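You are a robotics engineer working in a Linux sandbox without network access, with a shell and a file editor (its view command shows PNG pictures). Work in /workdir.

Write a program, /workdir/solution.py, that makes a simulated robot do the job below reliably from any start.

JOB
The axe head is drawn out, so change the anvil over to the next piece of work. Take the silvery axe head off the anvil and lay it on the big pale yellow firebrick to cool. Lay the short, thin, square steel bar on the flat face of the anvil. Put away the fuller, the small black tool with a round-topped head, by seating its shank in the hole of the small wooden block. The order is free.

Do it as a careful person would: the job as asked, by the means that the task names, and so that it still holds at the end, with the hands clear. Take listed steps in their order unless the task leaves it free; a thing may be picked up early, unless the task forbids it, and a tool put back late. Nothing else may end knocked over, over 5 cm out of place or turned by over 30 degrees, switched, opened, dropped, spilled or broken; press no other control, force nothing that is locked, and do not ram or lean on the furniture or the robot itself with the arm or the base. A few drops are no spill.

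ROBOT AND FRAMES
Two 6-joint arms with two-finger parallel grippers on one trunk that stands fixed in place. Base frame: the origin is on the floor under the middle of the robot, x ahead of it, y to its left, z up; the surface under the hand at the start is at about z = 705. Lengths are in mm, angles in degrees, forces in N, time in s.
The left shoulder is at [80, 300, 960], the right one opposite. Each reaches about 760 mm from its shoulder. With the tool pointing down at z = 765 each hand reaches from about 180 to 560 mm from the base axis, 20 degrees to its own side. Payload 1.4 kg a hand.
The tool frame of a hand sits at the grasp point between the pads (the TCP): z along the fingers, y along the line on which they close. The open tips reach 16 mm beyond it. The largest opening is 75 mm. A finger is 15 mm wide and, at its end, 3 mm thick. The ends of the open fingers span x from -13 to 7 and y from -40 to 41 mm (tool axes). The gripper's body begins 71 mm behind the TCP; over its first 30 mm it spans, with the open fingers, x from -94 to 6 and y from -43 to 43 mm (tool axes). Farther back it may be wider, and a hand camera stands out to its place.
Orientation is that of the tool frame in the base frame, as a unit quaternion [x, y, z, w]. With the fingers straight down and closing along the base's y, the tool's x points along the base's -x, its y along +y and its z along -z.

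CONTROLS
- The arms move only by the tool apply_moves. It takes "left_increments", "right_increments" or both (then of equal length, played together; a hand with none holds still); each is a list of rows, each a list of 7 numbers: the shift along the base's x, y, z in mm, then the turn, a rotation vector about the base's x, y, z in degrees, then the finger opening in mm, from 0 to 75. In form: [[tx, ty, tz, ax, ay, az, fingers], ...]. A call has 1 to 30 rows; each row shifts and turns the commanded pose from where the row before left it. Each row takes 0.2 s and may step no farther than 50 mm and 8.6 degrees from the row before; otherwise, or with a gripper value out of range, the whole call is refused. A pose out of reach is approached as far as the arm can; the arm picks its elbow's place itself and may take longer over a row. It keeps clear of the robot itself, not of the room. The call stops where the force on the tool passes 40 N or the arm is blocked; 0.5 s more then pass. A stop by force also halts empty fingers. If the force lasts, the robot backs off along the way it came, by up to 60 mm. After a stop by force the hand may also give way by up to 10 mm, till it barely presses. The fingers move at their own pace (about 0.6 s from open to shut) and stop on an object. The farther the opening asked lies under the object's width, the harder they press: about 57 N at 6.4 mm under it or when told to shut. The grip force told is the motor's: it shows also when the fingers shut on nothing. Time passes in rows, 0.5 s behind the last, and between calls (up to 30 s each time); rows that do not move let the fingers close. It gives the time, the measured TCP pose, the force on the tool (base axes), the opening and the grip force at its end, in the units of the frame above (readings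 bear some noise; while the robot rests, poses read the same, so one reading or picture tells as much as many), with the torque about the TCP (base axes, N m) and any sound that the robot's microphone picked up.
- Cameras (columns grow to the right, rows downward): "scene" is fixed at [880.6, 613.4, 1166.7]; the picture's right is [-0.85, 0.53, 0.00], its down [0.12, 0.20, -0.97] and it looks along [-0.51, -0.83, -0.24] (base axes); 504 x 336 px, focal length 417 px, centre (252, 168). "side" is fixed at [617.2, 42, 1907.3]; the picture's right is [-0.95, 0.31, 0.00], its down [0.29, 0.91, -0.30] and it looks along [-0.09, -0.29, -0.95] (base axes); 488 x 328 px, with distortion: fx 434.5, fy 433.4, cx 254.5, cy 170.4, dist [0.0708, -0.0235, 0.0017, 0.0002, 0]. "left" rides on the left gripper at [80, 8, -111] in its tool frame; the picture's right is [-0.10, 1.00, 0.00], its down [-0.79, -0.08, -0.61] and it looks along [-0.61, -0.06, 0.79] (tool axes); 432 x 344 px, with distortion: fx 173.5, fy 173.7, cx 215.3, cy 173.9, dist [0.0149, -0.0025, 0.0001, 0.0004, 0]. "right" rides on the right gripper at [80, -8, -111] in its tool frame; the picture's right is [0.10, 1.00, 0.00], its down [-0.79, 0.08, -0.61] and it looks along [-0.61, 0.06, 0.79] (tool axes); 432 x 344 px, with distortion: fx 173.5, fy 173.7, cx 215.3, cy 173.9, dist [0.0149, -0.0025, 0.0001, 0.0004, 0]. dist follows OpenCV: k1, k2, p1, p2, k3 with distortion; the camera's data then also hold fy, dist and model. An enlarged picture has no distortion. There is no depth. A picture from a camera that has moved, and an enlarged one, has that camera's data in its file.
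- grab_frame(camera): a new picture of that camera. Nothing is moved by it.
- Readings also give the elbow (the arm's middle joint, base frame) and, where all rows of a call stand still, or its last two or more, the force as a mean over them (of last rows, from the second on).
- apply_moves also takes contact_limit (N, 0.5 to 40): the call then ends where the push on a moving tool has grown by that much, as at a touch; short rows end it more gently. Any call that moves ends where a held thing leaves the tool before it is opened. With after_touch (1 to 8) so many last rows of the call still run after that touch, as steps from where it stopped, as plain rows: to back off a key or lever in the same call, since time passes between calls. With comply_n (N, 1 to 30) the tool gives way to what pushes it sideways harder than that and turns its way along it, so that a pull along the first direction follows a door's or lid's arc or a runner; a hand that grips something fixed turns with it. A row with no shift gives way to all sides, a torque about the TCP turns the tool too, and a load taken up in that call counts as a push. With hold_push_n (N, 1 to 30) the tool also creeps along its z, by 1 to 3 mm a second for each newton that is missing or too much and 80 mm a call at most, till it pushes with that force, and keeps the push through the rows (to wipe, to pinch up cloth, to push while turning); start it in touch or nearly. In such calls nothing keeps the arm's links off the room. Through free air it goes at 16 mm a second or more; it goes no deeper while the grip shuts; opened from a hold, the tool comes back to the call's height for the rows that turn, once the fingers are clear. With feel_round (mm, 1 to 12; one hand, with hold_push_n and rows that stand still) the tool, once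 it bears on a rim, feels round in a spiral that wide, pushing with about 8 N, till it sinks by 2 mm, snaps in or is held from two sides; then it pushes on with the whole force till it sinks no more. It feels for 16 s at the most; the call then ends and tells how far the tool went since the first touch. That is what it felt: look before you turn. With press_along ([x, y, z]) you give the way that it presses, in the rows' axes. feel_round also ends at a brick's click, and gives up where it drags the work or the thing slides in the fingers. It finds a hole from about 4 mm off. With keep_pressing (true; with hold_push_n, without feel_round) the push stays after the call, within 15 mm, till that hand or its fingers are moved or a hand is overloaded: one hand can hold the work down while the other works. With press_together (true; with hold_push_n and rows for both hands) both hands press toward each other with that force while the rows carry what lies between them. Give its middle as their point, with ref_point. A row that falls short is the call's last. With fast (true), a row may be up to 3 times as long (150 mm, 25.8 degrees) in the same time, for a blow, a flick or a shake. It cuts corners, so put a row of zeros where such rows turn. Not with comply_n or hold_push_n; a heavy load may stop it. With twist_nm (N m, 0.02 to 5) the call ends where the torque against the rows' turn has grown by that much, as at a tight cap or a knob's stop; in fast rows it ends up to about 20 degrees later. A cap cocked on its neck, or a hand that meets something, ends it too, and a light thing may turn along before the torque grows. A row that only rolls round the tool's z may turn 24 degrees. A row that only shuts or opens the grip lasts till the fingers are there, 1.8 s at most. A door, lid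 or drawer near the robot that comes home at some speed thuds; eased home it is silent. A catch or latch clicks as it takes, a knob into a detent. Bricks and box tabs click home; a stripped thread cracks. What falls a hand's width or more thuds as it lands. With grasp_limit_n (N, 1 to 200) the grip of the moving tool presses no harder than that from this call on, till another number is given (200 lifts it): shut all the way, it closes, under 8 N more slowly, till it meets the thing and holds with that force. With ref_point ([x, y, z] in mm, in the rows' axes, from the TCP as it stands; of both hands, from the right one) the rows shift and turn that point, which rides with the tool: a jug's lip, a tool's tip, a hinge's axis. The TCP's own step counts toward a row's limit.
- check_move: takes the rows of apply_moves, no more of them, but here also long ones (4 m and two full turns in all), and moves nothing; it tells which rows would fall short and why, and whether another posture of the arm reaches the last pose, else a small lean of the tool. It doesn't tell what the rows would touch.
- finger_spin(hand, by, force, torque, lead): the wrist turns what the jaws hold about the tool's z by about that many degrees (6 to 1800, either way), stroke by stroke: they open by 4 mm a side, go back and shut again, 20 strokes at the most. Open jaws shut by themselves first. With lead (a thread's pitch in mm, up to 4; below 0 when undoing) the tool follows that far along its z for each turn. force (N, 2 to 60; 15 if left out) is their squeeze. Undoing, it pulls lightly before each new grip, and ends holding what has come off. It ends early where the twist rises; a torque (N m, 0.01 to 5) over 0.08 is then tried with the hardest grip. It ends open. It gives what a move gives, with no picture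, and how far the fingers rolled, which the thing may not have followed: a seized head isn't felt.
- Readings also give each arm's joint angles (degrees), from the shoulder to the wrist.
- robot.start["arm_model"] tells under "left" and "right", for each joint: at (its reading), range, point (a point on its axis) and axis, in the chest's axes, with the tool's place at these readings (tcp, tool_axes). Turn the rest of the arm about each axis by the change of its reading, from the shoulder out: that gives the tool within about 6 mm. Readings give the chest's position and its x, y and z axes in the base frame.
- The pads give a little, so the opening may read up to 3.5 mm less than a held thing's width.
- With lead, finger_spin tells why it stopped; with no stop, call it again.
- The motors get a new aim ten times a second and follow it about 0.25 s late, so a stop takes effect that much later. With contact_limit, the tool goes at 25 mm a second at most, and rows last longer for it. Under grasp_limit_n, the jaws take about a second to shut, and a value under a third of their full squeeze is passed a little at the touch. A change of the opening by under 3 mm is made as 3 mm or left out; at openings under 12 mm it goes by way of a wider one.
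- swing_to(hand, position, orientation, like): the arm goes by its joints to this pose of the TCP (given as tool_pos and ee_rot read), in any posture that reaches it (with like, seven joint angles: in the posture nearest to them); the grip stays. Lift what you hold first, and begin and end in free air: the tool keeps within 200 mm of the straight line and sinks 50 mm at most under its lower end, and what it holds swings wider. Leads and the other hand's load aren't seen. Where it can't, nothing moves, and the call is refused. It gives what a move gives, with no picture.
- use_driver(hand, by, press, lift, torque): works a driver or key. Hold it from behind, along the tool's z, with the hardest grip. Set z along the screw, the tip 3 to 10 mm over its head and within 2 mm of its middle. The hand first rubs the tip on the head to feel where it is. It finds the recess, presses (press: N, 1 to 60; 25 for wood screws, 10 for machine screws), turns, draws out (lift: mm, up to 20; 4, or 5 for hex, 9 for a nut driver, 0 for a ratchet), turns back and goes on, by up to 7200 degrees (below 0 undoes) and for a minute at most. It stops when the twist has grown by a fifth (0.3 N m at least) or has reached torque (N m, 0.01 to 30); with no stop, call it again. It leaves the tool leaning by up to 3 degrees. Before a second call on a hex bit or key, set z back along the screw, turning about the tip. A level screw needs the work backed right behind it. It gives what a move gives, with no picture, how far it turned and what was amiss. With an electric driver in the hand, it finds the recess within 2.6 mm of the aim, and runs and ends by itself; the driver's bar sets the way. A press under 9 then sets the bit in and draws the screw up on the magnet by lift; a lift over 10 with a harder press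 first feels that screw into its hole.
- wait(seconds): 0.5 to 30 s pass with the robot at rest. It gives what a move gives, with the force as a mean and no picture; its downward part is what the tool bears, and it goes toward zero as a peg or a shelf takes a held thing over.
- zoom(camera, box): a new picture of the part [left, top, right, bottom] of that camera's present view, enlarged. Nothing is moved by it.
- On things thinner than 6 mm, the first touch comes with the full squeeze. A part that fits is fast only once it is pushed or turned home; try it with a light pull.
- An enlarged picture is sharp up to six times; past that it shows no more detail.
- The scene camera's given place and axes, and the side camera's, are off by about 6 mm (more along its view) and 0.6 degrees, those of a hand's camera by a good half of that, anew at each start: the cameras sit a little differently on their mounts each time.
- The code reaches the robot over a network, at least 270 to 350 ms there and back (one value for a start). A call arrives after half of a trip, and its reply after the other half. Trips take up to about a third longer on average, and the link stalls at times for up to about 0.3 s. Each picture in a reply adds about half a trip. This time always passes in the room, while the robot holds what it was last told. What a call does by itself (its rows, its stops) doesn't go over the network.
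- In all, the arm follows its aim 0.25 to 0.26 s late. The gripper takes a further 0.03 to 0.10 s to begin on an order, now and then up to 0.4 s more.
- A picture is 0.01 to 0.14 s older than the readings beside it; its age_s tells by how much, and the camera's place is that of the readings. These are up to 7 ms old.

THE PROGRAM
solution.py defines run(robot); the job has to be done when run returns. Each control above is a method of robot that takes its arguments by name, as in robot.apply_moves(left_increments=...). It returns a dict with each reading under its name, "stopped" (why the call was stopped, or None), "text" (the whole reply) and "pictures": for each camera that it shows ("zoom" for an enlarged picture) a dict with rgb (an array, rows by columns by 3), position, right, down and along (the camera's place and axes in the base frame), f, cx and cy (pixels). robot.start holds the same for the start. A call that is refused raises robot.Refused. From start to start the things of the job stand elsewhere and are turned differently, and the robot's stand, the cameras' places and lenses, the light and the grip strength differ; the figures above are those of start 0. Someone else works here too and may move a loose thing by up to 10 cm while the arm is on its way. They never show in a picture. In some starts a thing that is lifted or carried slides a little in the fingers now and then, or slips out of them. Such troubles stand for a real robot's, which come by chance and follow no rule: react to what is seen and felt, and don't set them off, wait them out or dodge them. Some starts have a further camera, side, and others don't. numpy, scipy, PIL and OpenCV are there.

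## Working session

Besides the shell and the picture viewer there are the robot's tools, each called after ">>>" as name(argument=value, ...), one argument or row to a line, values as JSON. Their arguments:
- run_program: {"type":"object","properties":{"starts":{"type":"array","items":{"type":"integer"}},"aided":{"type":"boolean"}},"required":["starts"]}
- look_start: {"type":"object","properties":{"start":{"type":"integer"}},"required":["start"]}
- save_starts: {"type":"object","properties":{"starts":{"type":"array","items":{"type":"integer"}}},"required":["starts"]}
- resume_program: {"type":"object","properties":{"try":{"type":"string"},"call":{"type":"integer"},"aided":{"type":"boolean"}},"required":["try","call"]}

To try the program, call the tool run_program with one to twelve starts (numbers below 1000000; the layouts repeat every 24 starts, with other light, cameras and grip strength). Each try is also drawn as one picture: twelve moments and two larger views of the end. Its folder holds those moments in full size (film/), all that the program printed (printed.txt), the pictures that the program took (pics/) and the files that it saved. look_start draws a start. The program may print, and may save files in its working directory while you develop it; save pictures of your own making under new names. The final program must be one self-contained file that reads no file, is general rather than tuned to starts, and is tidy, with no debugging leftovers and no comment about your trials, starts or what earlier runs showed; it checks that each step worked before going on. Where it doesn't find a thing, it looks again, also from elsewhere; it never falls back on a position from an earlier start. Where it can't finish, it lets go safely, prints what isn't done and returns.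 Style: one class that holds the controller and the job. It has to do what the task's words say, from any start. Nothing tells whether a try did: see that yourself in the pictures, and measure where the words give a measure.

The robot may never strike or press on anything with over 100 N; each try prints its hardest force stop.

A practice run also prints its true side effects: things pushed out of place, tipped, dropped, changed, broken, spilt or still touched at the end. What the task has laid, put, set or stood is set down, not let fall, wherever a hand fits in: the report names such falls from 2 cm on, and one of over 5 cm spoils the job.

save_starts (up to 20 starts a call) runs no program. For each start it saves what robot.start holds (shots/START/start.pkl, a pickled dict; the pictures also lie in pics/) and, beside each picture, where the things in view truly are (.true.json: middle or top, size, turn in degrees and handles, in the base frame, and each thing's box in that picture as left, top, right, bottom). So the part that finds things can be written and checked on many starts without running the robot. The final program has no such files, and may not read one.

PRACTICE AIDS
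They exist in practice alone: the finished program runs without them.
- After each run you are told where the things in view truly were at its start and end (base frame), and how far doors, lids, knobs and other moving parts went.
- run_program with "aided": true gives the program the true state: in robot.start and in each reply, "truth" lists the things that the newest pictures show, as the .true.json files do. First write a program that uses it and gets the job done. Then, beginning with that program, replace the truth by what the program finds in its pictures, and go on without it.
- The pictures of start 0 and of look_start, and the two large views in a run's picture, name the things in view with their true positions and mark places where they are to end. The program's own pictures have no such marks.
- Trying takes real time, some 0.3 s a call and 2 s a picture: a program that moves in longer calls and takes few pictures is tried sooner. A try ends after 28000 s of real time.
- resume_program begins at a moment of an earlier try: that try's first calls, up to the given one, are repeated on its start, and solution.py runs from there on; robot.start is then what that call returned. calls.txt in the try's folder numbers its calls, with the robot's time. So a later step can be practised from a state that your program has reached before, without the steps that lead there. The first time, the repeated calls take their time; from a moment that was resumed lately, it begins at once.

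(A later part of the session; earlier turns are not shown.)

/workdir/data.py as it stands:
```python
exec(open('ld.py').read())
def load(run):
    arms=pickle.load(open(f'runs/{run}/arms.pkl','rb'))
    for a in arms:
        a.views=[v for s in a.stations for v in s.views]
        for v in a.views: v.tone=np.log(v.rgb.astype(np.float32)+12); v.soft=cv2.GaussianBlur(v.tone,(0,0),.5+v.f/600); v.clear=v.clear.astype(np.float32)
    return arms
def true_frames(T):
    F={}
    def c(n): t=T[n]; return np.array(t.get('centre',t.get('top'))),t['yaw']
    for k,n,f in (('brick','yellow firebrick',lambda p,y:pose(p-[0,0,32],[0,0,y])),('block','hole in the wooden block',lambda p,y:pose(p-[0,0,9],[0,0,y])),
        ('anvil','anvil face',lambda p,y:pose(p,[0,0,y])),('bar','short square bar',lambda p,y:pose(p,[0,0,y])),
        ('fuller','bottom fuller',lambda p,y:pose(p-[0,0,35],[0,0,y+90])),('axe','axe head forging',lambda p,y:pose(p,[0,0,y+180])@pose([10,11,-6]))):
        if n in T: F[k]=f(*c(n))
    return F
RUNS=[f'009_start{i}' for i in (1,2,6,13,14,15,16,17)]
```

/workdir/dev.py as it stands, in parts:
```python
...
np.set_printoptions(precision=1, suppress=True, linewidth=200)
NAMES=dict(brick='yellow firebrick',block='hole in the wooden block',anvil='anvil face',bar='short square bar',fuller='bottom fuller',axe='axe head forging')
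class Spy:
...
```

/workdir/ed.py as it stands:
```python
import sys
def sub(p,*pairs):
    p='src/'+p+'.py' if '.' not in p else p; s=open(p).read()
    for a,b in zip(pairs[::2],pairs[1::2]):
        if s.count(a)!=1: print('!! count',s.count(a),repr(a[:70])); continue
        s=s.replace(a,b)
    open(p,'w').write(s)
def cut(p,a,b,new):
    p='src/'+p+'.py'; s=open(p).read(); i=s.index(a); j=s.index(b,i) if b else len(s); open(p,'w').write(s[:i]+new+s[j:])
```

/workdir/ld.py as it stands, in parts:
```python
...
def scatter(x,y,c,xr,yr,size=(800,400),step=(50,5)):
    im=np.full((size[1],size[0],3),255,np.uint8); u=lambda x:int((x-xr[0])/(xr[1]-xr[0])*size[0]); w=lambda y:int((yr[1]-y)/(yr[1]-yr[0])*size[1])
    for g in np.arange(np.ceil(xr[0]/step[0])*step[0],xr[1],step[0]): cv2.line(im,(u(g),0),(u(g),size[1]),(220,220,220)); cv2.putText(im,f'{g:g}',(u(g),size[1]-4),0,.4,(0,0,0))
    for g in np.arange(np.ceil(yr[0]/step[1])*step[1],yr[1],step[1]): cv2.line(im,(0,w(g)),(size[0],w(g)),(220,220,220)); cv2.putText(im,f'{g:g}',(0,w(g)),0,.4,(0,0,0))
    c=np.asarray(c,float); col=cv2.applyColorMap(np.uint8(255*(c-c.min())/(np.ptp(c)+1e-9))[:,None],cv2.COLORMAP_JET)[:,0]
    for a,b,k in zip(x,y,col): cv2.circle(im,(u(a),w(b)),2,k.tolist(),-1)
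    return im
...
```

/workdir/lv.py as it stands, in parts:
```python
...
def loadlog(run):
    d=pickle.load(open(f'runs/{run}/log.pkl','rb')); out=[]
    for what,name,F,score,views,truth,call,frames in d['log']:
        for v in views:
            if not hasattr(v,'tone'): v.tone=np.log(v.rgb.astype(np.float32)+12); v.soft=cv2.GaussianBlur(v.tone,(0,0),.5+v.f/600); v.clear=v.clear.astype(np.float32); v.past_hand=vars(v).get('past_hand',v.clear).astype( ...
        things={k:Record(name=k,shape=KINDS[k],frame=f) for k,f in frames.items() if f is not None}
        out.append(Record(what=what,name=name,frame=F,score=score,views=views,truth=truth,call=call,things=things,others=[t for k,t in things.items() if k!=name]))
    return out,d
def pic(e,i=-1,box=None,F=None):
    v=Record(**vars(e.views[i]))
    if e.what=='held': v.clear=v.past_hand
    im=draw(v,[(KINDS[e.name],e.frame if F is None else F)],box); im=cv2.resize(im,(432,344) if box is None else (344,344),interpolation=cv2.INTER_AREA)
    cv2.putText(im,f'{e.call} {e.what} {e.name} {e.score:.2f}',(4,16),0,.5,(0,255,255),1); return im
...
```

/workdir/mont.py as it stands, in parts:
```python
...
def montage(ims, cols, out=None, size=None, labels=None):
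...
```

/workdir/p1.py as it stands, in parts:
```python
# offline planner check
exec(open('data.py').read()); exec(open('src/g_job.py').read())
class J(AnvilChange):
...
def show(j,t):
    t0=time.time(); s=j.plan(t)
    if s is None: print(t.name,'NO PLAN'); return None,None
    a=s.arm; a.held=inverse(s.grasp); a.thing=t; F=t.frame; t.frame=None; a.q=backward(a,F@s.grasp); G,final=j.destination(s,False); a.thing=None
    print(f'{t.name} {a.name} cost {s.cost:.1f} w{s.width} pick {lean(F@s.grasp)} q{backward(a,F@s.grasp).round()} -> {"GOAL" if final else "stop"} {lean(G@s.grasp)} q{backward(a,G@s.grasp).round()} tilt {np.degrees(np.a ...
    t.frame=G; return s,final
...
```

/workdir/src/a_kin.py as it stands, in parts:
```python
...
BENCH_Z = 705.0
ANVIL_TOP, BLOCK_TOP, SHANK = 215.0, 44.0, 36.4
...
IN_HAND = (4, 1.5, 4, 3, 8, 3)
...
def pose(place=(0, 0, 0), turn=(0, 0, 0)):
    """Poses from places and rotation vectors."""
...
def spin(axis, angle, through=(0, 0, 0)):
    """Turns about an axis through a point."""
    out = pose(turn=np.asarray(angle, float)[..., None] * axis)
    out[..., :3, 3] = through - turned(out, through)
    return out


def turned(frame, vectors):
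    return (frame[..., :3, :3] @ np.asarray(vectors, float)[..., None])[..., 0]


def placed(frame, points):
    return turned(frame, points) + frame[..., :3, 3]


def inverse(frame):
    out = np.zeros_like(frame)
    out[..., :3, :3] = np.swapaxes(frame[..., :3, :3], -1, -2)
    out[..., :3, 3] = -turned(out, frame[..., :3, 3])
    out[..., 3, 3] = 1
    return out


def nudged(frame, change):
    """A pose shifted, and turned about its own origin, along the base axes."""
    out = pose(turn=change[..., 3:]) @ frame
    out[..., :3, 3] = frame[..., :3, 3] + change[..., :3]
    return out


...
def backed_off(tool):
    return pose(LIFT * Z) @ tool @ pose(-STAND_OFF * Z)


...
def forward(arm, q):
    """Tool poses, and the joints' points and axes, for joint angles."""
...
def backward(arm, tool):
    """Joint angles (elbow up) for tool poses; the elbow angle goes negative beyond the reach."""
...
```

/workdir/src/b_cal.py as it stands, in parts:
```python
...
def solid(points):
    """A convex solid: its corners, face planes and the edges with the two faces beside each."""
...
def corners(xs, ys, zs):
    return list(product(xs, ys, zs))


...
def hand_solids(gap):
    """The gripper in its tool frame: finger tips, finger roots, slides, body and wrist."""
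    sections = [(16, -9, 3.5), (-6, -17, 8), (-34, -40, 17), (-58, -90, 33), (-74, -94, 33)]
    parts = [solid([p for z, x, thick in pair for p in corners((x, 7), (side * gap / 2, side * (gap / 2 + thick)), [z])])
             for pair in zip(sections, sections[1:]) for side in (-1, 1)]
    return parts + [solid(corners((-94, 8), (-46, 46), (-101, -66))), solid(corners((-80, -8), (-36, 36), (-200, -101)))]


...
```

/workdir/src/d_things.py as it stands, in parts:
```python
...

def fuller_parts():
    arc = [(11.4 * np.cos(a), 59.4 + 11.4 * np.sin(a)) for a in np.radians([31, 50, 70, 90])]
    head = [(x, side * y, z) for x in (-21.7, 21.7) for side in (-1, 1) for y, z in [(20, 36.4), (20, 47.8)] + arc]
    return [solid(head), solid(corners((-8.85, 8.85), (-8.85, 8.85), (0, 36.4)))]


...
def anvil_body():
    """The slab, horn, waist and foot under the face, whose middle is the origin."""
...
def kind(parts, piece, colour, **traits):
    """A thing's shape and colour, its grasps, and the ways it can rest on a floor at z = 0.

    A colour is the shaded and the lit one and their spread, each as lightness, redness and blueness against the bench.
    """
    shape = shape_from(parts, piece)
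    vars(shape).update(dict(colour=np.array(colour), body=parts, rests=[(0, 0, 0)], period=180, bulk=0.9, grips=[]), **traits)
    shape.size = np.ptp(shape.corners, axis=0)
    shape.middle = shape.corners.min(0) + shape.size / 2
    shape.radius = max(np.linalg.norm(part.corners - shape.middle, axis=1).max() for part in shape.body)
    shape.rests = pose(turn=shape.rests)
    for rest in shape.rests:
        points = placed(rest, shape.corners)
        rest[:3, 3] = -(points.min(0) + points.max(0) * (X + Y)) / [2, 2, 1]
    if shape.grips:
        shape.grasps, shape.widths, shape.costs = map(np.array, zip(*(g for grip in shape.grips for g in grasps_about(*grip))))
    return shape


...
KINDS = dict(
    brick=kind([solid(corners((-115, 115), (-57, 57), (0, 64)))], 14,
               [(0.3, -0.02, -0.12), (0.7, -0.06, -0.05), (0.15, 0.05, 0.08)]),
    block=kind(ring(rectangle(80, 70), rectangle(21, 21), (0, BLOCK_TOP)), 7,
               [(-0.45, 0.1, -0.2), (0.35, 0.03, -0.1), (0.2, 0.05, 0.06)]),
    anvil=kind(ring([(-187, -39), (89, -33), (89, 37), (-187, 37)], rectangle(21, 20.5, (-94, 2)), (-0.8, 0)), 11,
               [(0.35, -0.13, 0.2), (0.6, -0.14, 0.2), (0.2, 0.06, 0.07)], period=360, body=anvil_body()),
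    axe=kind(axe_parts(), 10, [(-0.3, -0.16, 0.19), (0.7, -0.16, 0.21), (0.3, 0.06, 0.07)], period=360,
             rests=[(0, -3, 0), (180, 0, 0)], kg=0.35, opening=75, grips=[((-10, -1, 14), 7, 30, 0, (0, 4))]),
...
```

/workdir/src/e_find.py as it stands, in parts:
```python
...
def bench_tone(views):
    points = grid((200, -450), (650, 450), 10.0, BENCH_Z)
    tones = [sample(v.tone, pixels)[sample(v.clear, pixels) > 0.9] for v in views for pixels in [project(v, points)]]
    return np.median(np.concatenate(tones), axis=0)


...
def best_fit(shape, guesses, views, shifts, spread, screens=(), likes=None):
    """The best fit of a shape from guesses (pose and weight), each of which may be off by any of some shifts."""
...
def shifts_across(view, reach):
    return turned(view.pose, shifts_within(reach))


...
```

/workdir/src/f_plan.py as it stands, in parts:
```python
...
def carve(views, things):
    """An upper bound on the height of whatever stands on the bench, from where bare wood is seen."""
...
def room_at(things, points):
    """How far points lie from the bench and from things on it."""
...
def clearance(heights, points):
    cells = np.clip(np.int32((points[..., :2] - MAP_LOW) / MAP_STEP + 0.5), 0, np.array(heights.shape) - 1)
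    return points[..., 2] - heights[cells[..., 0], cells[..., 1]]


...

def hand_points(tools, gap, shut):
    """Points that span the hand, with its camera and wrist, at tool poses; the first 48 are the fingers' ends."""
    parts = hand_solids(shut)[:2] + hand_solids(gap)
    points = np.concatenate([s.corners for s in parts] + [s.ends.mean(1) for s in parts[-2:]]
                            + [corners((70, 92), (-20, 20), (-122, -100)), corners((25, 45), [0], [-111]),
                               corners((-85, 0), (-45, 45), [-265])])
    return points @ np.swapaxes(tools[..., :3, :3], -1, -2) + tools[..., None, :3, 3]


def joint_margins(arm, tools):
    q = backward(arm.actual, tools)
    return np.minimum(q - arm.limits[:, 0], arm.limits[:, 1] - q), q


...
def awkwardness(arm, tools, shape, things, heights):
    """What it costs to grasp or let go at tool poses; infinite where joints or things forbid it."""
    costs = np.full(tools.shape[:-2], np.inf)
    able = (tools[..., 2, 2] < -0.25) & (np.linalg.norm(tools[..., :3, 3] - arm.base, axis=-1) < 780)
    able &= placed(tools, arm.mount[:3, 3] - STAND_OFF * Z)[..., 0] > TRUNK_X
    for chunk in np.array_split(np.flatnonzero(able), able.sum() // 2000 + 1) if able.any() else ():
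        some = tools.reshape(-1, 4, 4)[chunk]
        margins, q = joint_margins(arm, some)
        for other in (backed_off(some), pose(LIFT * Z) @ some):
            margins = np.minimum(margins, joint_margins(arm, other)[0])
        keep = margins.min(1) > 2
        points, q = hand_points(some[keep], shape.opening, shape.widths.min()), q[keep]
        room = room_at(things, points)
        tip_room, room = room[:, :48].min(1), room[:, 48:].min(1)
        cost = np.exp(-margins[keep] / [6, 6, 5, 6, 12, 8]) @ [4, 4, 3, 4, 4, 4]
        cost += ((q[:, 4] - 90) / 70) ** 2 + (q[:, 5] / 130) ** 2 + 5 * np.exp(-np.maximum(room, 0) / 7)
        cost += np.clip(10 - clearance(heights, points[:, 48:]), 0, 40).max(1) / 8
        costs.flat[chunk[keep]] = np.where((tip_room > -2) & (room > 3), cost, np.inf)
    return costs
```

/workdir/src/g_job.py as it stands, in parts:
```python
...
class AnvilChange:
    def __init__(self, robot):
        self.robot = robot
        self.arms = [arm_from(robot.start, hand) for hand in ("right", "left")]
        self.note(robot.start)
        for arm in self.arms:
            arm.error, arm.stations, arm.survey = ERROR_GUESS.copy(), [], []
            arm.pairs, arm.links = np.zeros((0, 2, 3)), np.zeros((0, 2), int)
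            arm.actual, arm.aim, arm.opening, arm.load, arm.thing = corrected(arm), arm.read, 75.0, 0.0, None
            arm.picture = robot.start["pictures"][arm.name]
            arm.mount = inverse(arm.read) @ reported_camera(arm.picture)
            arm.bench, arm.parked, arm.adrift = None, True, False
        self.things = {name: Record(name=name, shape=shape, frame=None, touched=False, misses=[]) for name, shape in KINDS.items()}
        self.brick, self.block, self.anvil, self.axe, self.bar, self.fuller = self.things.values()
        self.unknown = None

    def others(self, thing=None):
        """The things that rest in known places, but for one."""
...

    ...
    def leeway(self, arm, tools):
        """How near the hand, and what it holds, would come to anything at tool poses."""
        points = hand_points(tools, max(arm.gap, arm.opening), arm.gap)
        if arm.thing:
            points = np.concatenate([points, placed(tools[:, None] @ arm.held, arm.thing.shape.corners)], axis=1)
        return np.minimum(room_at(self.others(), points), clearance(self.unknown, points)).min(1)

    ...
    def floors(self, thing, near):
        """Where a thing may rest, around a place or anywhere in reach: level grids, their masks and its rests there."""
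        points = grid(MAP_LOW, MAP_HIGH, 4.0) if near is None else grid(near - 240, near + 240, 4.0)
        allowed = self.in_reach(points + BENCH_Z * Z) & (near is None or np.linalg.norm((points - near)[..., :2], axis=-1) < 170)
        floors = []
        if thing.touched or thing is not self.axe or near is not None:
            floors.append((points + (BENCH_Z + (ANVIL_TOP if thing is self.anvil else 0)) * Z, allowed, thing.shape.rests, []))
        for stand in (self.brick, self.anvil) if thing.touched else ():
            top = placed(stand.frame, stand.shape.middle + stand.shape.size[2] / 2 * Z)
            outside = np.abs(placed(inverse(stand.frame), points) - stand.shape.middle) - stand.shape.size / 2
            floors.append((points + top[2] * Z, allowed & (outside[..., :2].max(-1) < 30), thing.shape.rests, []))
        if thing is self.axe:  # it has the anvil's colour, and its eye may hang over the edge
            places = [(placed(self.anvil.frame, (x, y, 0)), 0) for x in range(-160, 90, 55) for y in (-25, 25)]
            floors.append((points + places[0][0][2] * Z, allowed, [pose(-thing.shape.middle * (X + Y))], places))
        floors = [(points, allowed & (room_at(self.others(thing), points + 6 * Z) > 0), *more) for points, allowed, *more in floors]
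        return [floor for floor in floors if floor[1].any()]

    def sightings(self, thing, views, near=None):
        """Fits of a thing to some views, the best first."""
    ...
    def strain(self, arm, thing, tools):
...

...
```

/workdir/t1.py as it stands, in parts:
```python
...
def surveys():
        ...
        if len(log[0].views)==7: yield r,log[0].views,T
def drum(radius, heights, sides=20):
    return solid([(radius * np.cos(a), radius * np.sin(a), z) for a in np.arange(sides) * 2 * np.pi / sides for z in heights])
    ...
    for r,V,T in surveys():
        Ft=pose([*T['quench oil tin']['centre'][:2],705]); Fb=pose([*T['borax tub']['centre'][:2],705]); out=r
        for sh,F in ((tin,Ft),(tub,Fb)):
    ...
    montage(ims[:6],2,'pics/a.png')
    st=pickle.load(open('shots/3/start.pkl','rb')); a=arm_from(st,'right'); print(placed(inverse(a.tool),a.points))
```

View /workdir/pics/a.png

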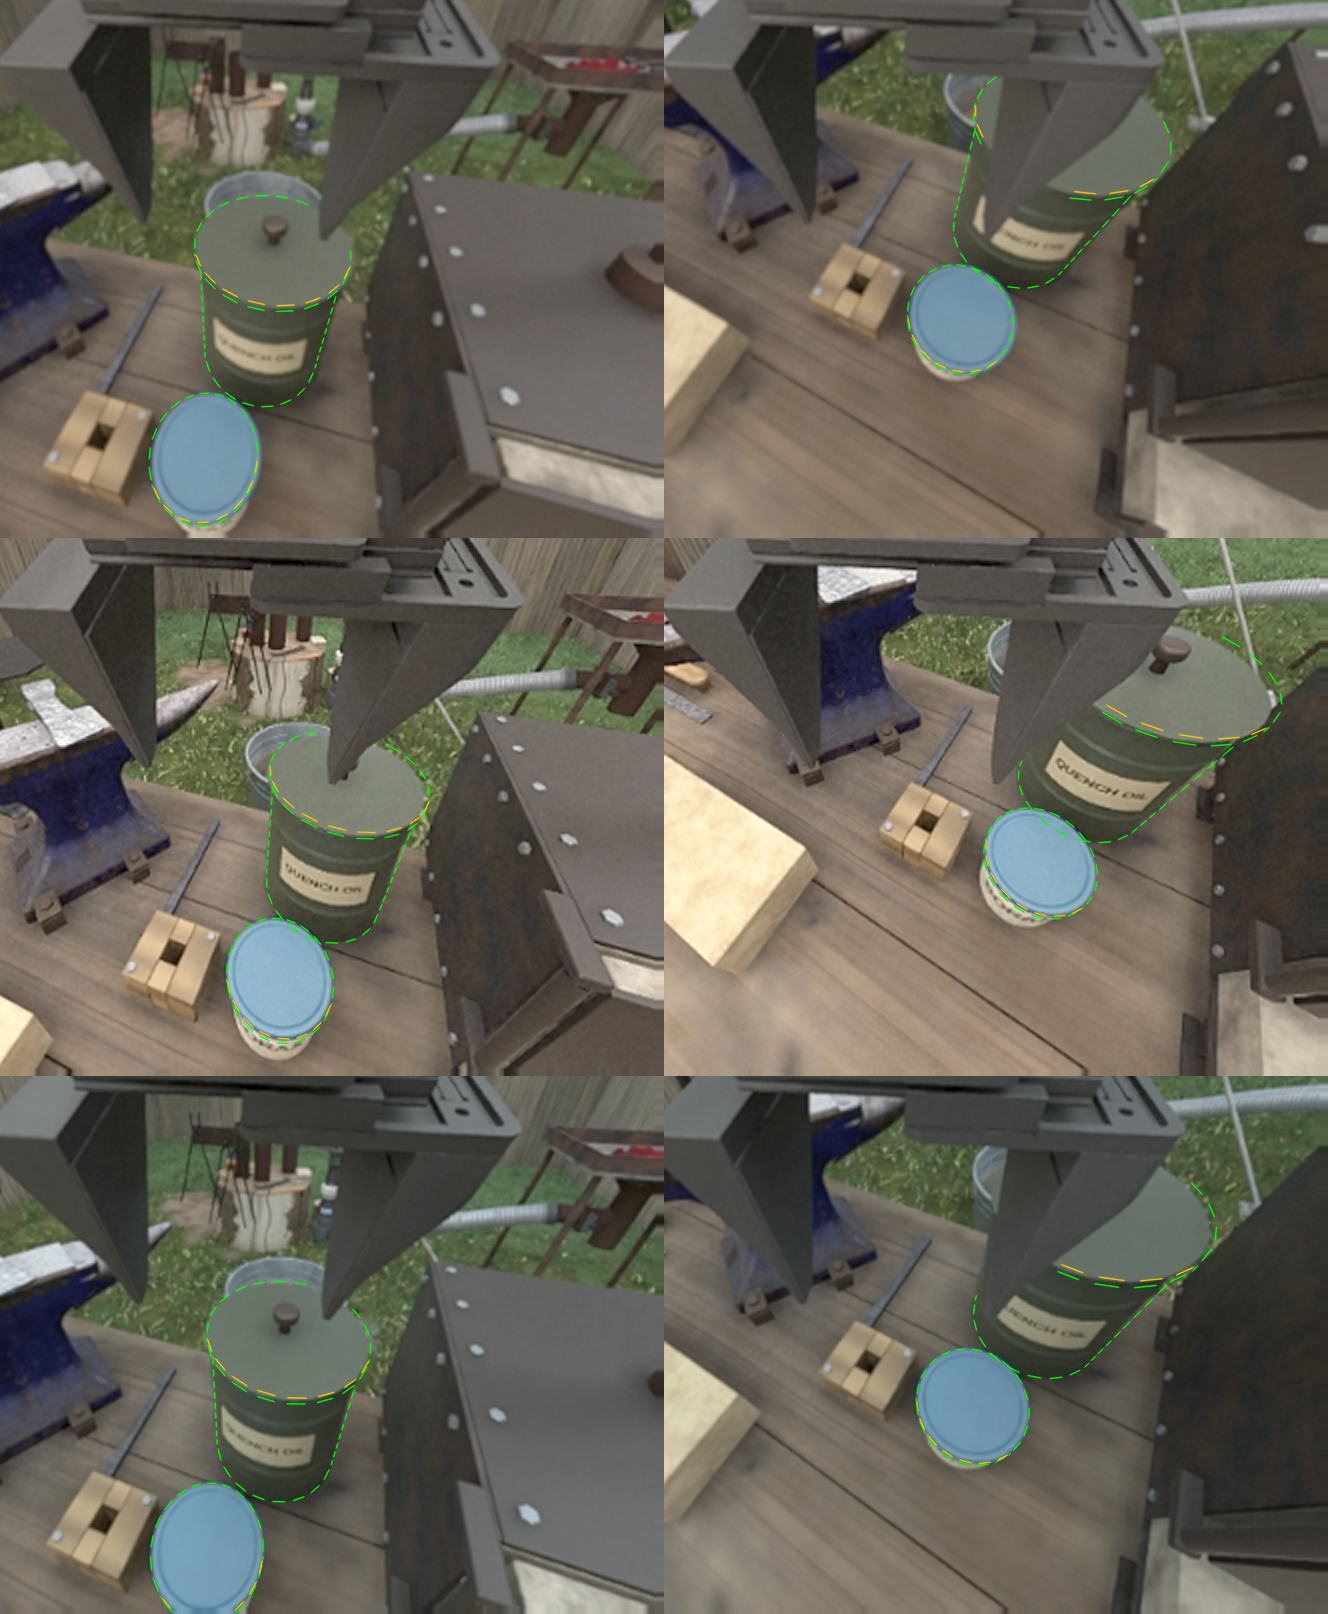

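```bash
cd /workdir && cat > e1.py <<'E'
from ed import *
sub('d_things','''def fuller_parts():''','''def drum(radius, heights):
    return solid([(radius * np.cos(a), radius * np.sin(a), z) for a in np.radians(range(0, 360, 18)) for z in heights])


def fuller_parts():''',
'''    vars(shape).update(dict(colour=np.array(colour), body=parts, rests=[(0, 0, 0)], period=180, bulk=0.9, grips=[]), **traits)
''','''    vars(shape).update(colour=np.array(colour), body=parts, rests=[(0, 0, 0)], level=0, period=180, bulk=0.9, grips=[])
    vars(shape).update(traits)
''',
'''period=360, body=anvil_body()),
''','''level=ANVIL_TOP, period=360, body=anvil_body()),
    tub=kind([drum(48, (0, 10))], 16, [(0.1, -0.52, 0.36), (0.4, -0.5, 0.35), (0.2, 0.1, 0.1)],
             level=71, period=12, body=[drum(48, (-71, 10))]),
    tin=kind([drum(75, (0, 190)), drum(80, (190, 196))], 24, [(-0.8, -0.19, -0.04), (0.05, -0.22, 0.03), (0.2, 0.04, 0.06)],
             period=12, body=[drum(80, (0, 196)), drum(25, (196, 222))]),
''')
sub('g_job','''self.brick, self.block, self.anvil, self.axe, self.bar, self.fuller = self.things.values()''','''self.brick, self.block, self.anvil, self.tub, self.tin, self.axe, self.bar, self.fuller = self.things.values()''',
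'''(BENCH_Z + (ANVIL_TOP if thing is self.anvil else 0)) * Z''','''(BENCH_Z + thing.shape.level) * Z''')
sub('dev.py',"NAMES=dict(","NAMES=dict(tin='quench oil tin',tub='lid',")
E
python e1.py; cat > t2.py <<'E'
exec(open('t1.py').read().split("def drum")[0]); exec(open('src/g_job.py').read())
class J(AnvilChange):
    def report(s,*a): pass
st=pickle.load(open('shots/3/start.pkl','rb'))
for r,V,T in surveys():
    j=J(Record(start=st)); out=r
    for t,n in ((j.tub,'lid'),(j.tin,'quench oil tin')):
        t0=time.time(); f=j.sightings(t,V); t.frame=f[0].frame
        out+=f" | {t.name} {f[0].middle-T[n]['centre']} {[round(float(x.score),2) for x in f]} {time.time()-t0:.1f}s"
    print(out)
E
python t2.py
```

```text
009_start1 | tub [-1.9  -1.95  1.64] [0.71] 0.3s | tin [-3.9   0.69  7.01] [0.43, 0.11, 0.08] 0.5s
009_start2 | tub [ 1.7  -1.48 -4.67] [0.71] 0.3s | tin [ 1.56  2.06 -0.42] [0.51, 0.14, 0.12, 0.12] 0.5s
009_start6 | tub [-0.06 -0.48  0.17] [0.68] 0.3s | tin [0.07 2.87 7.3 ] [0.42, 0.11, 0.1, 0.09] 0.5s
009_start13 | tub [-1.42  0.12 -4.68] [0.74] 0.3s | tin [-3.39  1.56  2.18] [0.44, 0.14, 0.14, 0.12] 0.5s
009_start14 | tub [-3.36 -0.27  0.75] [0.74] 0.3s | tin [-5.91 -0.28  6.38] [0.44, 0.14, 0.12, 0.06] 0.5s
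009_start15 | tub [-1.65 -0.7  -3.28] [0.71] 0.3s | tin [-0.92  1.64  4.4 ] [0.41, 0.11, 0.12, 0.1] 0.5s
009_start16 | tub [-0.69  0.34 -0.43] [0.69] 0.3s | tin [-0.88  3.01  5.66] [0.39, 0.17, 0.11, 0.1] 0.5s
009_start17 | tub [-3.72 -1.    6.05] [0.65] 0.3s | tin [-4.87  0.02 11.83] [0.5, 0.16, 0.11, 0.1] 0.6s
013_start1 | tub [-2.59 -1.88  2.64] [0.71] 0.4s | tin [-3.49  0.46  5.6 ] [0.44, 0.14, 0.12] 0.6s
013_start14 | tub [-2.65 -0.48  1.73] [0.76] 0.4s | tin [-4.58 -0.05  8.26] [0.5, 0.09, 0.1, 0.1] 0.7s
013_start2 | tub [ 1.55 -0.48 -3.88] [0.67] 0.4s | tin [ 1.91  2.27 -0.14] [0.5, 0.1, 0.1, 0.08] 0.7s
015_start1 | tub [-2.48 -1.9   2.63] [0.69] 0.4s | tin [-3.64  0.38  5.7 ] [0.45, 0.12, 0.09] 0.8s
015_start3 | tub [-2.02  0.89 -2.03] [0.66] 0.4s | tin [-1.86  1.91  2.61] [0.43, 0.11, 0.1, 0.09] 0.8s
015_start4 | tub [ 0.12 -0.53 -2.44] [0.78] 0.4s | tin [-0.56  0.82  4.95] [0.44, 0.14, 0.1, 0.06] 0.8s
015_start6 | tub [-0.04 -0.48 -0.37] [0.69] 0.4s | tin [0.44 2.4  2.9 ] [0.47, 0.13, 0.11, 0.11] 0.5s
```

```bash
cd /workdir && cat > e2.py <<'E'
from ed import *
cut('f_plan','def hand_points(','def joint_margins','''def hand_points(arm, tools, gap, shut):
    """Points that span the hand, its camera, the wrist and the forearm at tool poses; the first 48 are the fingers' ends."""
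    parts = hand_solids(shut)[:2] + hand_solids(gap)
    points = np.concatenate([s.corners for s in parts] + [s.ends.mean(1) for s in parts[-2:]]
                            + [corners((70, 92), (-20, 20), (-122, -100)), corners((25, 45), [0], [-111])])
    points = points @ np.swapaxes(tools[:, :3, :3], -1, -2) + tools[:, None, :3, 3]
    _, joints, axes = forward(arm.actual, backward(arm.actual, tools))
    forearm = [joints[:, 3] + share * (joints[:, 2] - joints[:, 3]) + side * axes[:, 3] - 35 * Z
               for share, side in product((-0.12, 0.12, 0.4), (-42, 0, 42))]
    return np.concatenate([points, np.stack(forearm, 1)], axis=1)


''')
cut('f_plan','        points, q = hand_points(some','    return costs','''        some, q = some[keep], q[keep]
        points = hand_points(arm, some, shape.opening, shape.widths.min())
        room = room_at(things, points)
        tip_room, room = room[:, :48].min(1), room[:, 48:].min(1)
        back = (backed_off(some) - some)[:, None, :3, 3]
        for shift in (back / 2, back, back + 60 * Z, back + 120 * Z, 70 * Z):
            room = np.minimum(room, room_at(things, points[:, 48:] + shift).min(1))
        cost = np.exp(-margins[keep] / [6, 6, 5, 6, 12, 8]) @ [4, 4, 3, 4, 4, 4]
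        cost += ((q[:, 4] - 90) / 70) ** 2 + (q[:, 5] / 130) ** 2 + 5 * np.exp(-np.maximum(room, 0) / 7)
        cost += np.clip(10 - clearance(heights, points[:, 48:]), 0, 40).max(1) / 8
        costs.flat[chunk[keep]] = np.where((tip_room > -2) & (room > 3), cost, np.inf)
''')
sub('g_job','hand_points(tools, max(','hand_points(arm, tools, max(')
E
python e2.py; cat > p2.py <<'E'
exec(open('p1.py').read().split("if __name__")[0])
def job_for(run):
    R,L=load(run); T={}
    for v in R.views[::-1]: T.update(v.truth)
    F=true_frames(T); V=[v for v in R.views if v.tag=='survey']; b=bench_tone(V)
    F['tin']=pose([*T['quench oil tin']['centre'][:2],705]); F['tub']=pose([*T['borax tub']['centre'][:2],776])
    for v in V: v.bench=b
    st=pickle.load(open(f'shots/{run[9:]}/start.pkl','rb')); j=J(Record(start=st))
    for k,t in j.things.items(): t.frame=F[k]
    j.unknown=carve(V,j.others()); j.arms[0].survey=V
    return j
if __name__=='__main__':
  for run in [RUNS[0],RUNS[1],RUNS[4]]:
    j=job_for(run); print(run,j.brick.frame[:3,3])
    for t in (j.axe,j.bar,j.fuller):
        for _ in range(3):
            if show(j,t)[1] in (None,True): break
E
python p2.py
```

```text
009_start1 [ 495. -141.  705.]
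axe right cost 5.8 w30 pick [ 710. -325.  934.] lean 60 head 18 q[ -7.  51.  60.  12.  69. -13.] -> GOAL [ 471. -150.  787.] lean 63 head 52 q[  9.  35. 135. -45.  52. -24.] tilt 3 1.3s
bar right cost 9.2 w12 pick [ 580. -453.  722.] lean 30 head -45 q[-14.  62.  72.  19. 105.  28.] -> GOAL [ 669. -332.  947.] lean 45 head -9 q[-2. 49. 51. 35. 95.  5.] tilt 15 1.8s
fuller right cost 7.9 w40 pick [534.  85. 752.] lean 45 head 0 q[ 45.  70.  55.  20. 120.  35.] -> GOAL [ 458. -387.  763.] lean 45 head -45 q[ -4.  32. 130. -19. 117.  31.] tilt 0 0.8s
009_start2 [ 495. -212.  705.]
axe right cost 6.4 w30 pick [ 707. -397.  936.] lean 60 head 18 q[-14.  54.  53.  17.  62. -18.] -> GOAL [ 477. -215.  789.] lean 63 head 52 q[ -3.  34. 133. -36.  44. -33.] tilt 3 1.4s
bar right cost 10.1 w12 pick [ 580. -523.  722.] lean 30 head -45 q[-21.  67.  63.  22. 102.  21.] -> stop [360.  28. 722.] lean 30 head 30 q[ 49.  45. 109.  -3. 100.  17.] tilt 0 2.1s
bar right cost 4.8 w12 pick [360.  28. 722.] lean 45 head 30 q[ 52.  43. 124. -31. 105.  16.] -> GOAL [ 681. -401.  941.] lean 51 head 1 q[-11.  49.  56.  25.  81.  -8.] tilt 6 1.7s
fuller right cost 6.5 w43 pick [537.  14. 759.] lean 35 head 90 q[ 28.  72.  44.  46.  60. -57.] -> GOAL [ 460. -460.  767.] lean 35 head -45 q[-18.  34. 117.  -4. 105.  22.] tilt 0 0.9s
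009_start14 [ 530. -177.  705.]
axe right cost 6.6 w30 pick [ 746. -360.  934.] lean 70 head 18 q[-11.  58.  55.  -0.  63. -11.] -> GOAL [ 506. -186.  787.] lean 73 head 52 q[ -0.  44. 130. -58.  41. -21.] tilt 3 1.3s
bar right cost 11.4 w12 pick [ 615. -488.  722.] lean 30 head -45 q[-17.  74.  49.  31. 104.  25.] -> stop [392.  84. 722.] lean 30 head 30 q[ 51.  55.  89.   9. 100.  18.] tilt 0 1.8s
bar right cost 5.9 w12 pick [392.  84. 722.] lean 50 head 30 q[ 54.  51. 110. -29. 108.  16.] -> GOAL [ 716. -366.  941.] lean 56 head 1 q[-7. 54. 50. 20. 83. -5.] tilt 6 1.4s
fuller right cost 7.8 w40 pick [570.  49. 752.] lean 45 head 0 q[ 39.  70.  55.  18. 117.  30.] -> GOAL [ 493. -422.  763.] lean 45 head -45 q[ -9.  37. 120. -16. 114.  27.] tilt 0 0.7s
```

```bash
cd /workdir && cat > p3.py <<'E'
exec(open('p2.py').read().split("\nif __name__")[0])
rng=np.random.default_rng(0)
def grasps(alongs,rolls,yaws=(0,)):
    return np.array([pose(a*X,y*Z)@spin(X,r)@pose(11*Z)@spin(Y,an)@spin(Z,f) for a,r,y,an,f in product(alongs,rolls,yaws,range(110,251,5),(0,180))])
sets=dict(mid=grasps([0],[0]),off35=grasps([-35,35],[0]),off65=grasps([-65,65],[0]),roll=grasps([0,-35,35,-65,65],[-12,12]),yaw=grasps([0,-35,35,-65,65],[0],[-20,20]))
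ims=[]
for run in [RUNS[0],RUNS[1],RUNS[4]]:
    j=job_for(run); j.axe.frame=j.brick.frame@pose(64*Z); F0=j.bar.frame; res=[]; P=[]
    pts=np.array([(x,y,0) for x in range(-85,86,10) for y in (-6,6)])
    while len(res)<150:
        r=100*rng.random()**.5; F=nudged(F0,np.array([*(turned(spin(Z,rng.random()*360),r*X)),0,0,rng.uniform(-10,10)]))
        p=placed(F,pts); b=j.brick.frame[:3,3]
        if room_at(j.others(j.bar),p+[0,0,10]).min()<5 or ((p[:,0]-b[0]+495)-(p[:,1]-b[1]-141)).max()>1235: continue
        j.bar.frame=F; res.append([min(j.strain(a,j.bar,F@G).min() for a in j.arms) for G in sets.values()]); P.append((F-F0)[:2,3])
    res=np.array(res); P=np.array(P); print(run,list(sets))
    for lim in (8,12,99): print(' <',lim,(res<lim).mean(0),'cum',(np.minimum.accumulate(res,1)<lim).mean(0), 'w/o roll',(res[:,[0,1,2,4]].min(1)<lim).mean())
    ims+=[scatter(P[:,0],P[:,1],np.minimum(res[:,:k].min(1),20),(-110,110),(-110,110),(300,300),(50,50)) for k in (1,3,4,5)]
montage(ims,4,'pics/a.png')
E
python p3.py
```

```text
009_start1 ['mid', 'off35', 'off65', 'roll', 'yaw']
 < 8 [0.56 0.67 0.69 0.   0.88] cum [0.56 0.67 0.77 0.77 0.88] w/o roll 0.88
 < 12 [0.56 0.68 0.69 0.   0.88] cum [0.56 0.68 0.77 0.77 0.88] w/o roll 0.88
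 < 99 [0.56 0.68 0.69 0.   0.88] cum [0.56 0.68 0.77 0.77 0.88] w/o roll 0.88
009_start2 ['mid', 'off35', 'off65', 'roll', 'yaw']
 < 8 [0.55 0.69 0.73 0.   0.86] cum [0.55 0.7  0.77 0.77 0.87] w/o roll 0.8666666666666667
 < 12 [0.55 0.69 0.73 0.   0.86] cum [0.55 0.7  0.77 0.77 0.87] w/o roll 0.8666666666666667
 < 99 [0.55 0.69 0.73 0.   0.86] cum [0.55 0.7  0.77 0.77 0.87] w/o roll 0.8666666666666667
009_start14 ['mid', 'off35', 'off65', 'roll', 'yaw']
 < 8 [0.41 0.6  0.63 0.   0.79] cum [0.41 0.6  0.67 0.67 0.79] w/o roll 0.7933333333333333
 < 12 [0.41 0.6  0.63 0.   0.79] cum [0.41 0.6  0.67 0.67 0.79] w/o roll 0.7933333333333333
 < 99 [0.41 0.6  0.63 0.   0.79] cum [0.41 0.6  0.67 0.67 0.79] w/o roll 0.7933333333333333
```

View /workdir/pics/a.png

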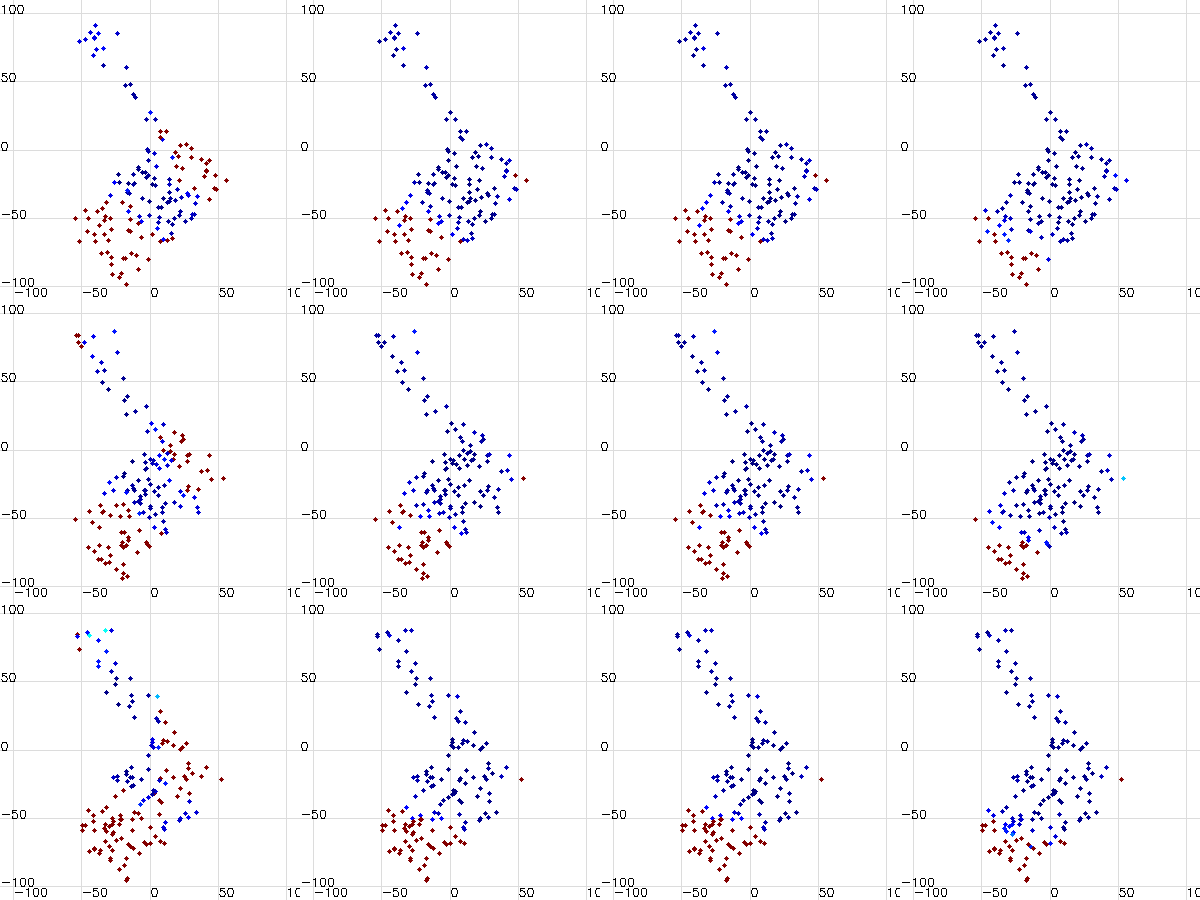

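```bash
cd /workdir && python - <<'E'
from ed import *
sub('p3.py',"pose(a*X,y*Z)@spin(X,r)","pose(a*X+24*abs(np.sin(np.radians(r)))*Z,y*Z)@spin(X,r)",
"sets=dict(mid=grasps([0],[0]),off35=grasps([-35,35],[0]),off65=grasps([-65,65],[0]),roll=grasps([0,-35,35,-65,65],[-12,12]),yaw=grasps([0,-35,35,-65,65],[0],[-20,20]))",
"A=[0,-55,55]; sets=dict(mid=grasps([0],[0]),off=grasps(A[1:],[0]),r10=grasps(A,[-10,10]),r20=grasps(A,[-20,20]),r30=grasps(A,[-30,30]),yaw=grasps(A,[-20,20],[-15,15]))",
"r=100*rng.random()**.5","r=rng.uniform(50,100)","(1,3,4,5)","(3,4,5,6)","len(res)<150","len(res)<80")
E
python p3.py
```

```text
009_start1 ['mid', 'off', 'r10', 'r20', 'r30', 'yaw']
 < 8 [0.36 0.46 0.79 0.86 0.71 0.99] cum [0.36 0.49 0.79 0.95 0.99 0.99] w/o roll 0.9875
 < 12 [0.36 0.46 0.79 0.86 0.71 0.99] cum [0.36 0.49 0.79 0.95 0.99 0.99] w/o roll 0.9875
 < 99 [0.36 0.46 0.79 0.86 0.71 0.99] cum [0.36 0.49 0.79 0.95 0.99 0.99] w/o roll 0.9875
009_start2 ['mid', 'off', 'r10', 'r20', 'r30', 'yaw']
 < 8 [0.33 0.4  0.76 0.86 0.72 0.94] cum [0.33 0.42 0.76 0.93 0.99 0.99] w/o roll 0.9875
 < 12 [0.33 0.4  0.76 0.86 0.72 0.94] cum [0.33 0.42 0.76 0.93 0.99 0.99] w/o roll 0.9875
 < 99 [0.33 0.4  0.76 0.86 0.72 0.94] cum [0.33 0.42 0.76 0.93 0.99 0.99] w/o roll 0.9875
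009_start14 ['mid', 'off', 'r10', 'r20', 'r30', 'yaw']
 < 8 [0.31 0.38 0.75 0.79 0.45 0.94] cum [0.31 0.39 0.75 0.94 0.95 0.97] w/o roll 0.875
 < 12 [0.31 0.38 0.75 0.79 0.47 0.94] cum [0.31 0.39 0.75 0.94 0.95 0.97] w/o roll 0.875
 < 99 [0.31 0.38 0.75 0.79 0.47 0.94] cum [0.31 0.39 0.75 0.94 0.95 0.97] w/o roll 0.875
```

View /workdir/pics/a.png

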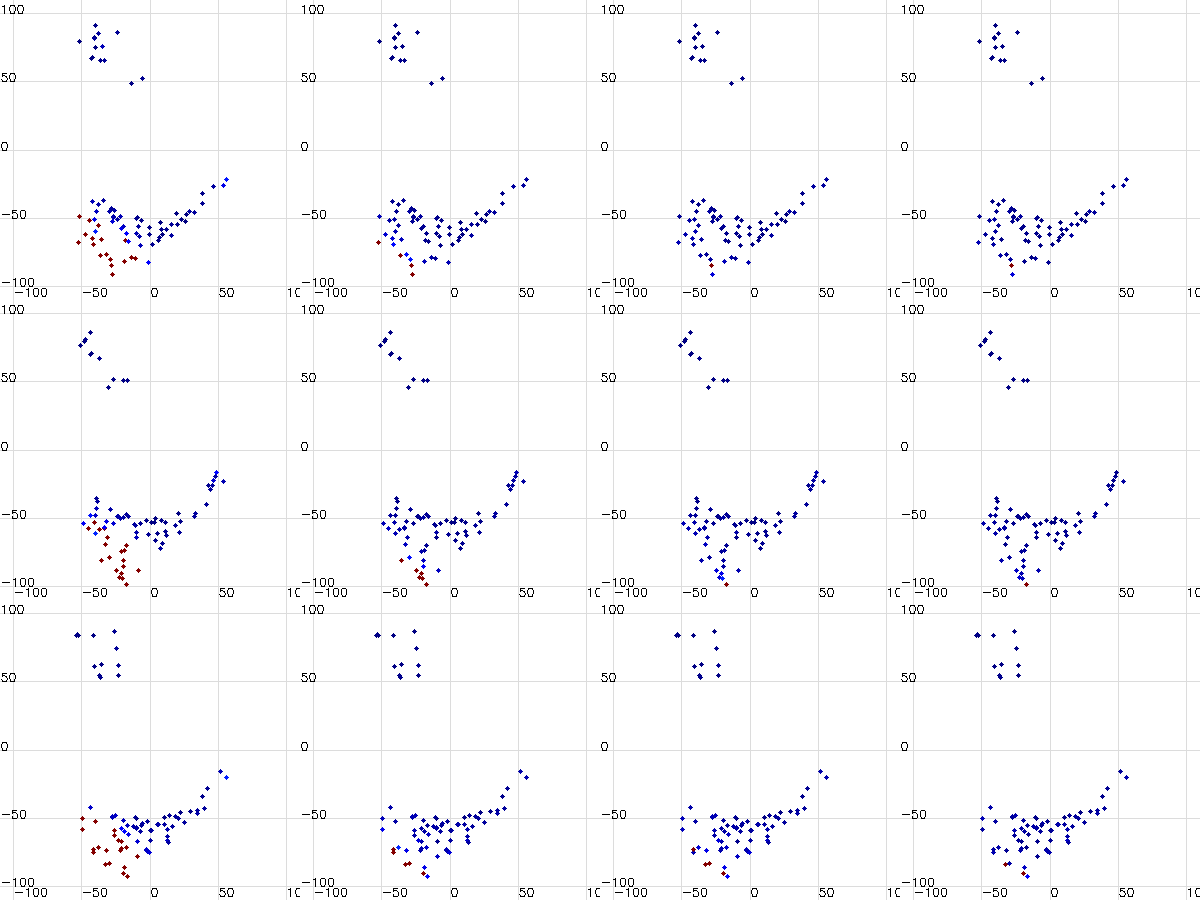

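```bash
cd /workdir && cat > h2.py <<'E'
exec(open('lv.py').read().split("if __name__")[0])
ims=[]
for r in ['013_start14','013_start2','015_start1','015_start3','015_start4','015_start6']:
    log,d=loadlog(r); a=d['arms'][0]; prev=None
    for e in log:
        if e.what=='held' and prev=='grasp' and e.name in('bar','axe'):
            v=e.views[0]; T=v.pose@inverse(v.mount@pose(a.error[12:15],a.error[15:])); ih=Record(**{**vars(v),'pose':inverse(T)@v.pose,'clear':v.past_hand}); H=inverse(T)@e.frame; sh=KINDS[e.name]; out=f'{r} {e.name} '
            for al in (0,-60,-40,-25,25,40,60):
                g=[(spin(Y,t)@H@pose(al*X),1-abs(t)/300) for t in range(-80,81,8)]
                f=best_fit(sh,g,[ih],shifts_across(ih,12)*(X+Z),IN_HAND); out+=f'| {al}: {f.score:.2f} {placed(inverse(H),f.frame[:3,3])[0]:.0f} '
            print(out)
            if e.name=='bar': ims.append(pic(e))
        prev=e.what
montage(ims[:8],4,'pics/a.png')
E
python h2.py
```

```text
013_start14 axe | 0: 0.47 2 | -60: 0.37 -53 | -40: 0.38 -42 | -25: 0.47 -39 | 25: 0.39 24 | 40: 0.38 38 | 60: 0.37 55 
013_start14 bar | 0: 0.77 3 | -60: 0.50 -54 | -40: 0.59 -39 | -25: 0.52 -20 | 25: 0.67 21 | 40: 0.69 35 | 60: 0.74 61 
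013_start14 bar | 0: 0.75 -0 | -60: 0.34 -48 | -40: 0.28 -27 | -25: 0.38 -25 | 25: 0.53 25 | 40: 0.47 40 | 60: 0.57 59 
013_start2 axe | 0: 0.46 -2 | -60: 0.44 -62 | -40: 0.40 -42 | -25: 0.45 -24 | 25: 0.54 27 | 40: 0.59 39 | 60: 0.50 58 
013_start2 bar | 0: 0.68 1 | -60: 0.44 -57 | -40: 0.45 -40 | -25: 0.70 -19 | 25: 0.66 26 | 40: 0.67 34 | 60: 0.66 60 
013_start2 bar | 0: 0.56 -6 | -60: 0.55 -60 | -40: 0.51 -38 | -25: 0.56 -24 | 25: 0.41 19 | 40: 0.41 37 | 60: 0.39 55 
015_start1 axe | 0: 0.59 -1 | -60: 0.32 -57 | -40: 0.32 -43 | -25: 0.47 -25 | 25: 0.44 24 | 40: 0.48 38 | 60: 0.32 61 
015_start1 bar | 0: 0.72 -2 | -60: 0.40 -57 | -40: 0.42 -40 | -25: 0.56 -25 | 25: 0.59 23 | 40: 0.56 36 | 60: 0.58 62 
015_start3 axe | 0: 0.44 -0 | -60: 0.56 -60 | -40: 0.41 -42 | -25: 0.40 -33 | 25: 0.37 24 | 40: 0.41 40 | 60: 0.50 63 
015_start3 bar | 0: 0.84 -0 | -60: 0.33 -59 | -40: 0.42 -38 | -25: 0.68 -20 | 25: 0.70 24 | 40: 0.70 39 | 60: 0.66 57 
015_start4 axe | 0: 0.62 1 | -60: 0.36 -56 | -40: 0.31 -46 | -25: 0.40 -26 | 25: 0.46 26 | 40: 0.49 39 | 60: 0.53 61 
015_start4 bar | 0: 0.83 -0 | -60: 0.38 -56 | -40: 0.61 -35 | -25: 0.68 -16 | 25: 0.59 23 | 40: 0.60 43 | 60: 0.58 62 
015_start6 axe | 0: 0.73 4 | -60: 0.47 -56 | -40: 0.49 -38 | -25: 0.43 -25 | 25: 0.52 25 | 40: 0.43 42 | 60: 0.34 60 
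015_start6 bar | 0: 0.70 2 | -60: 0.51 -57 | -40: 0.53 -35 | -25: 0.69 -16 | 25: 0.64 22 | 40: 0.64 36 | 60: 0.62 61 
```

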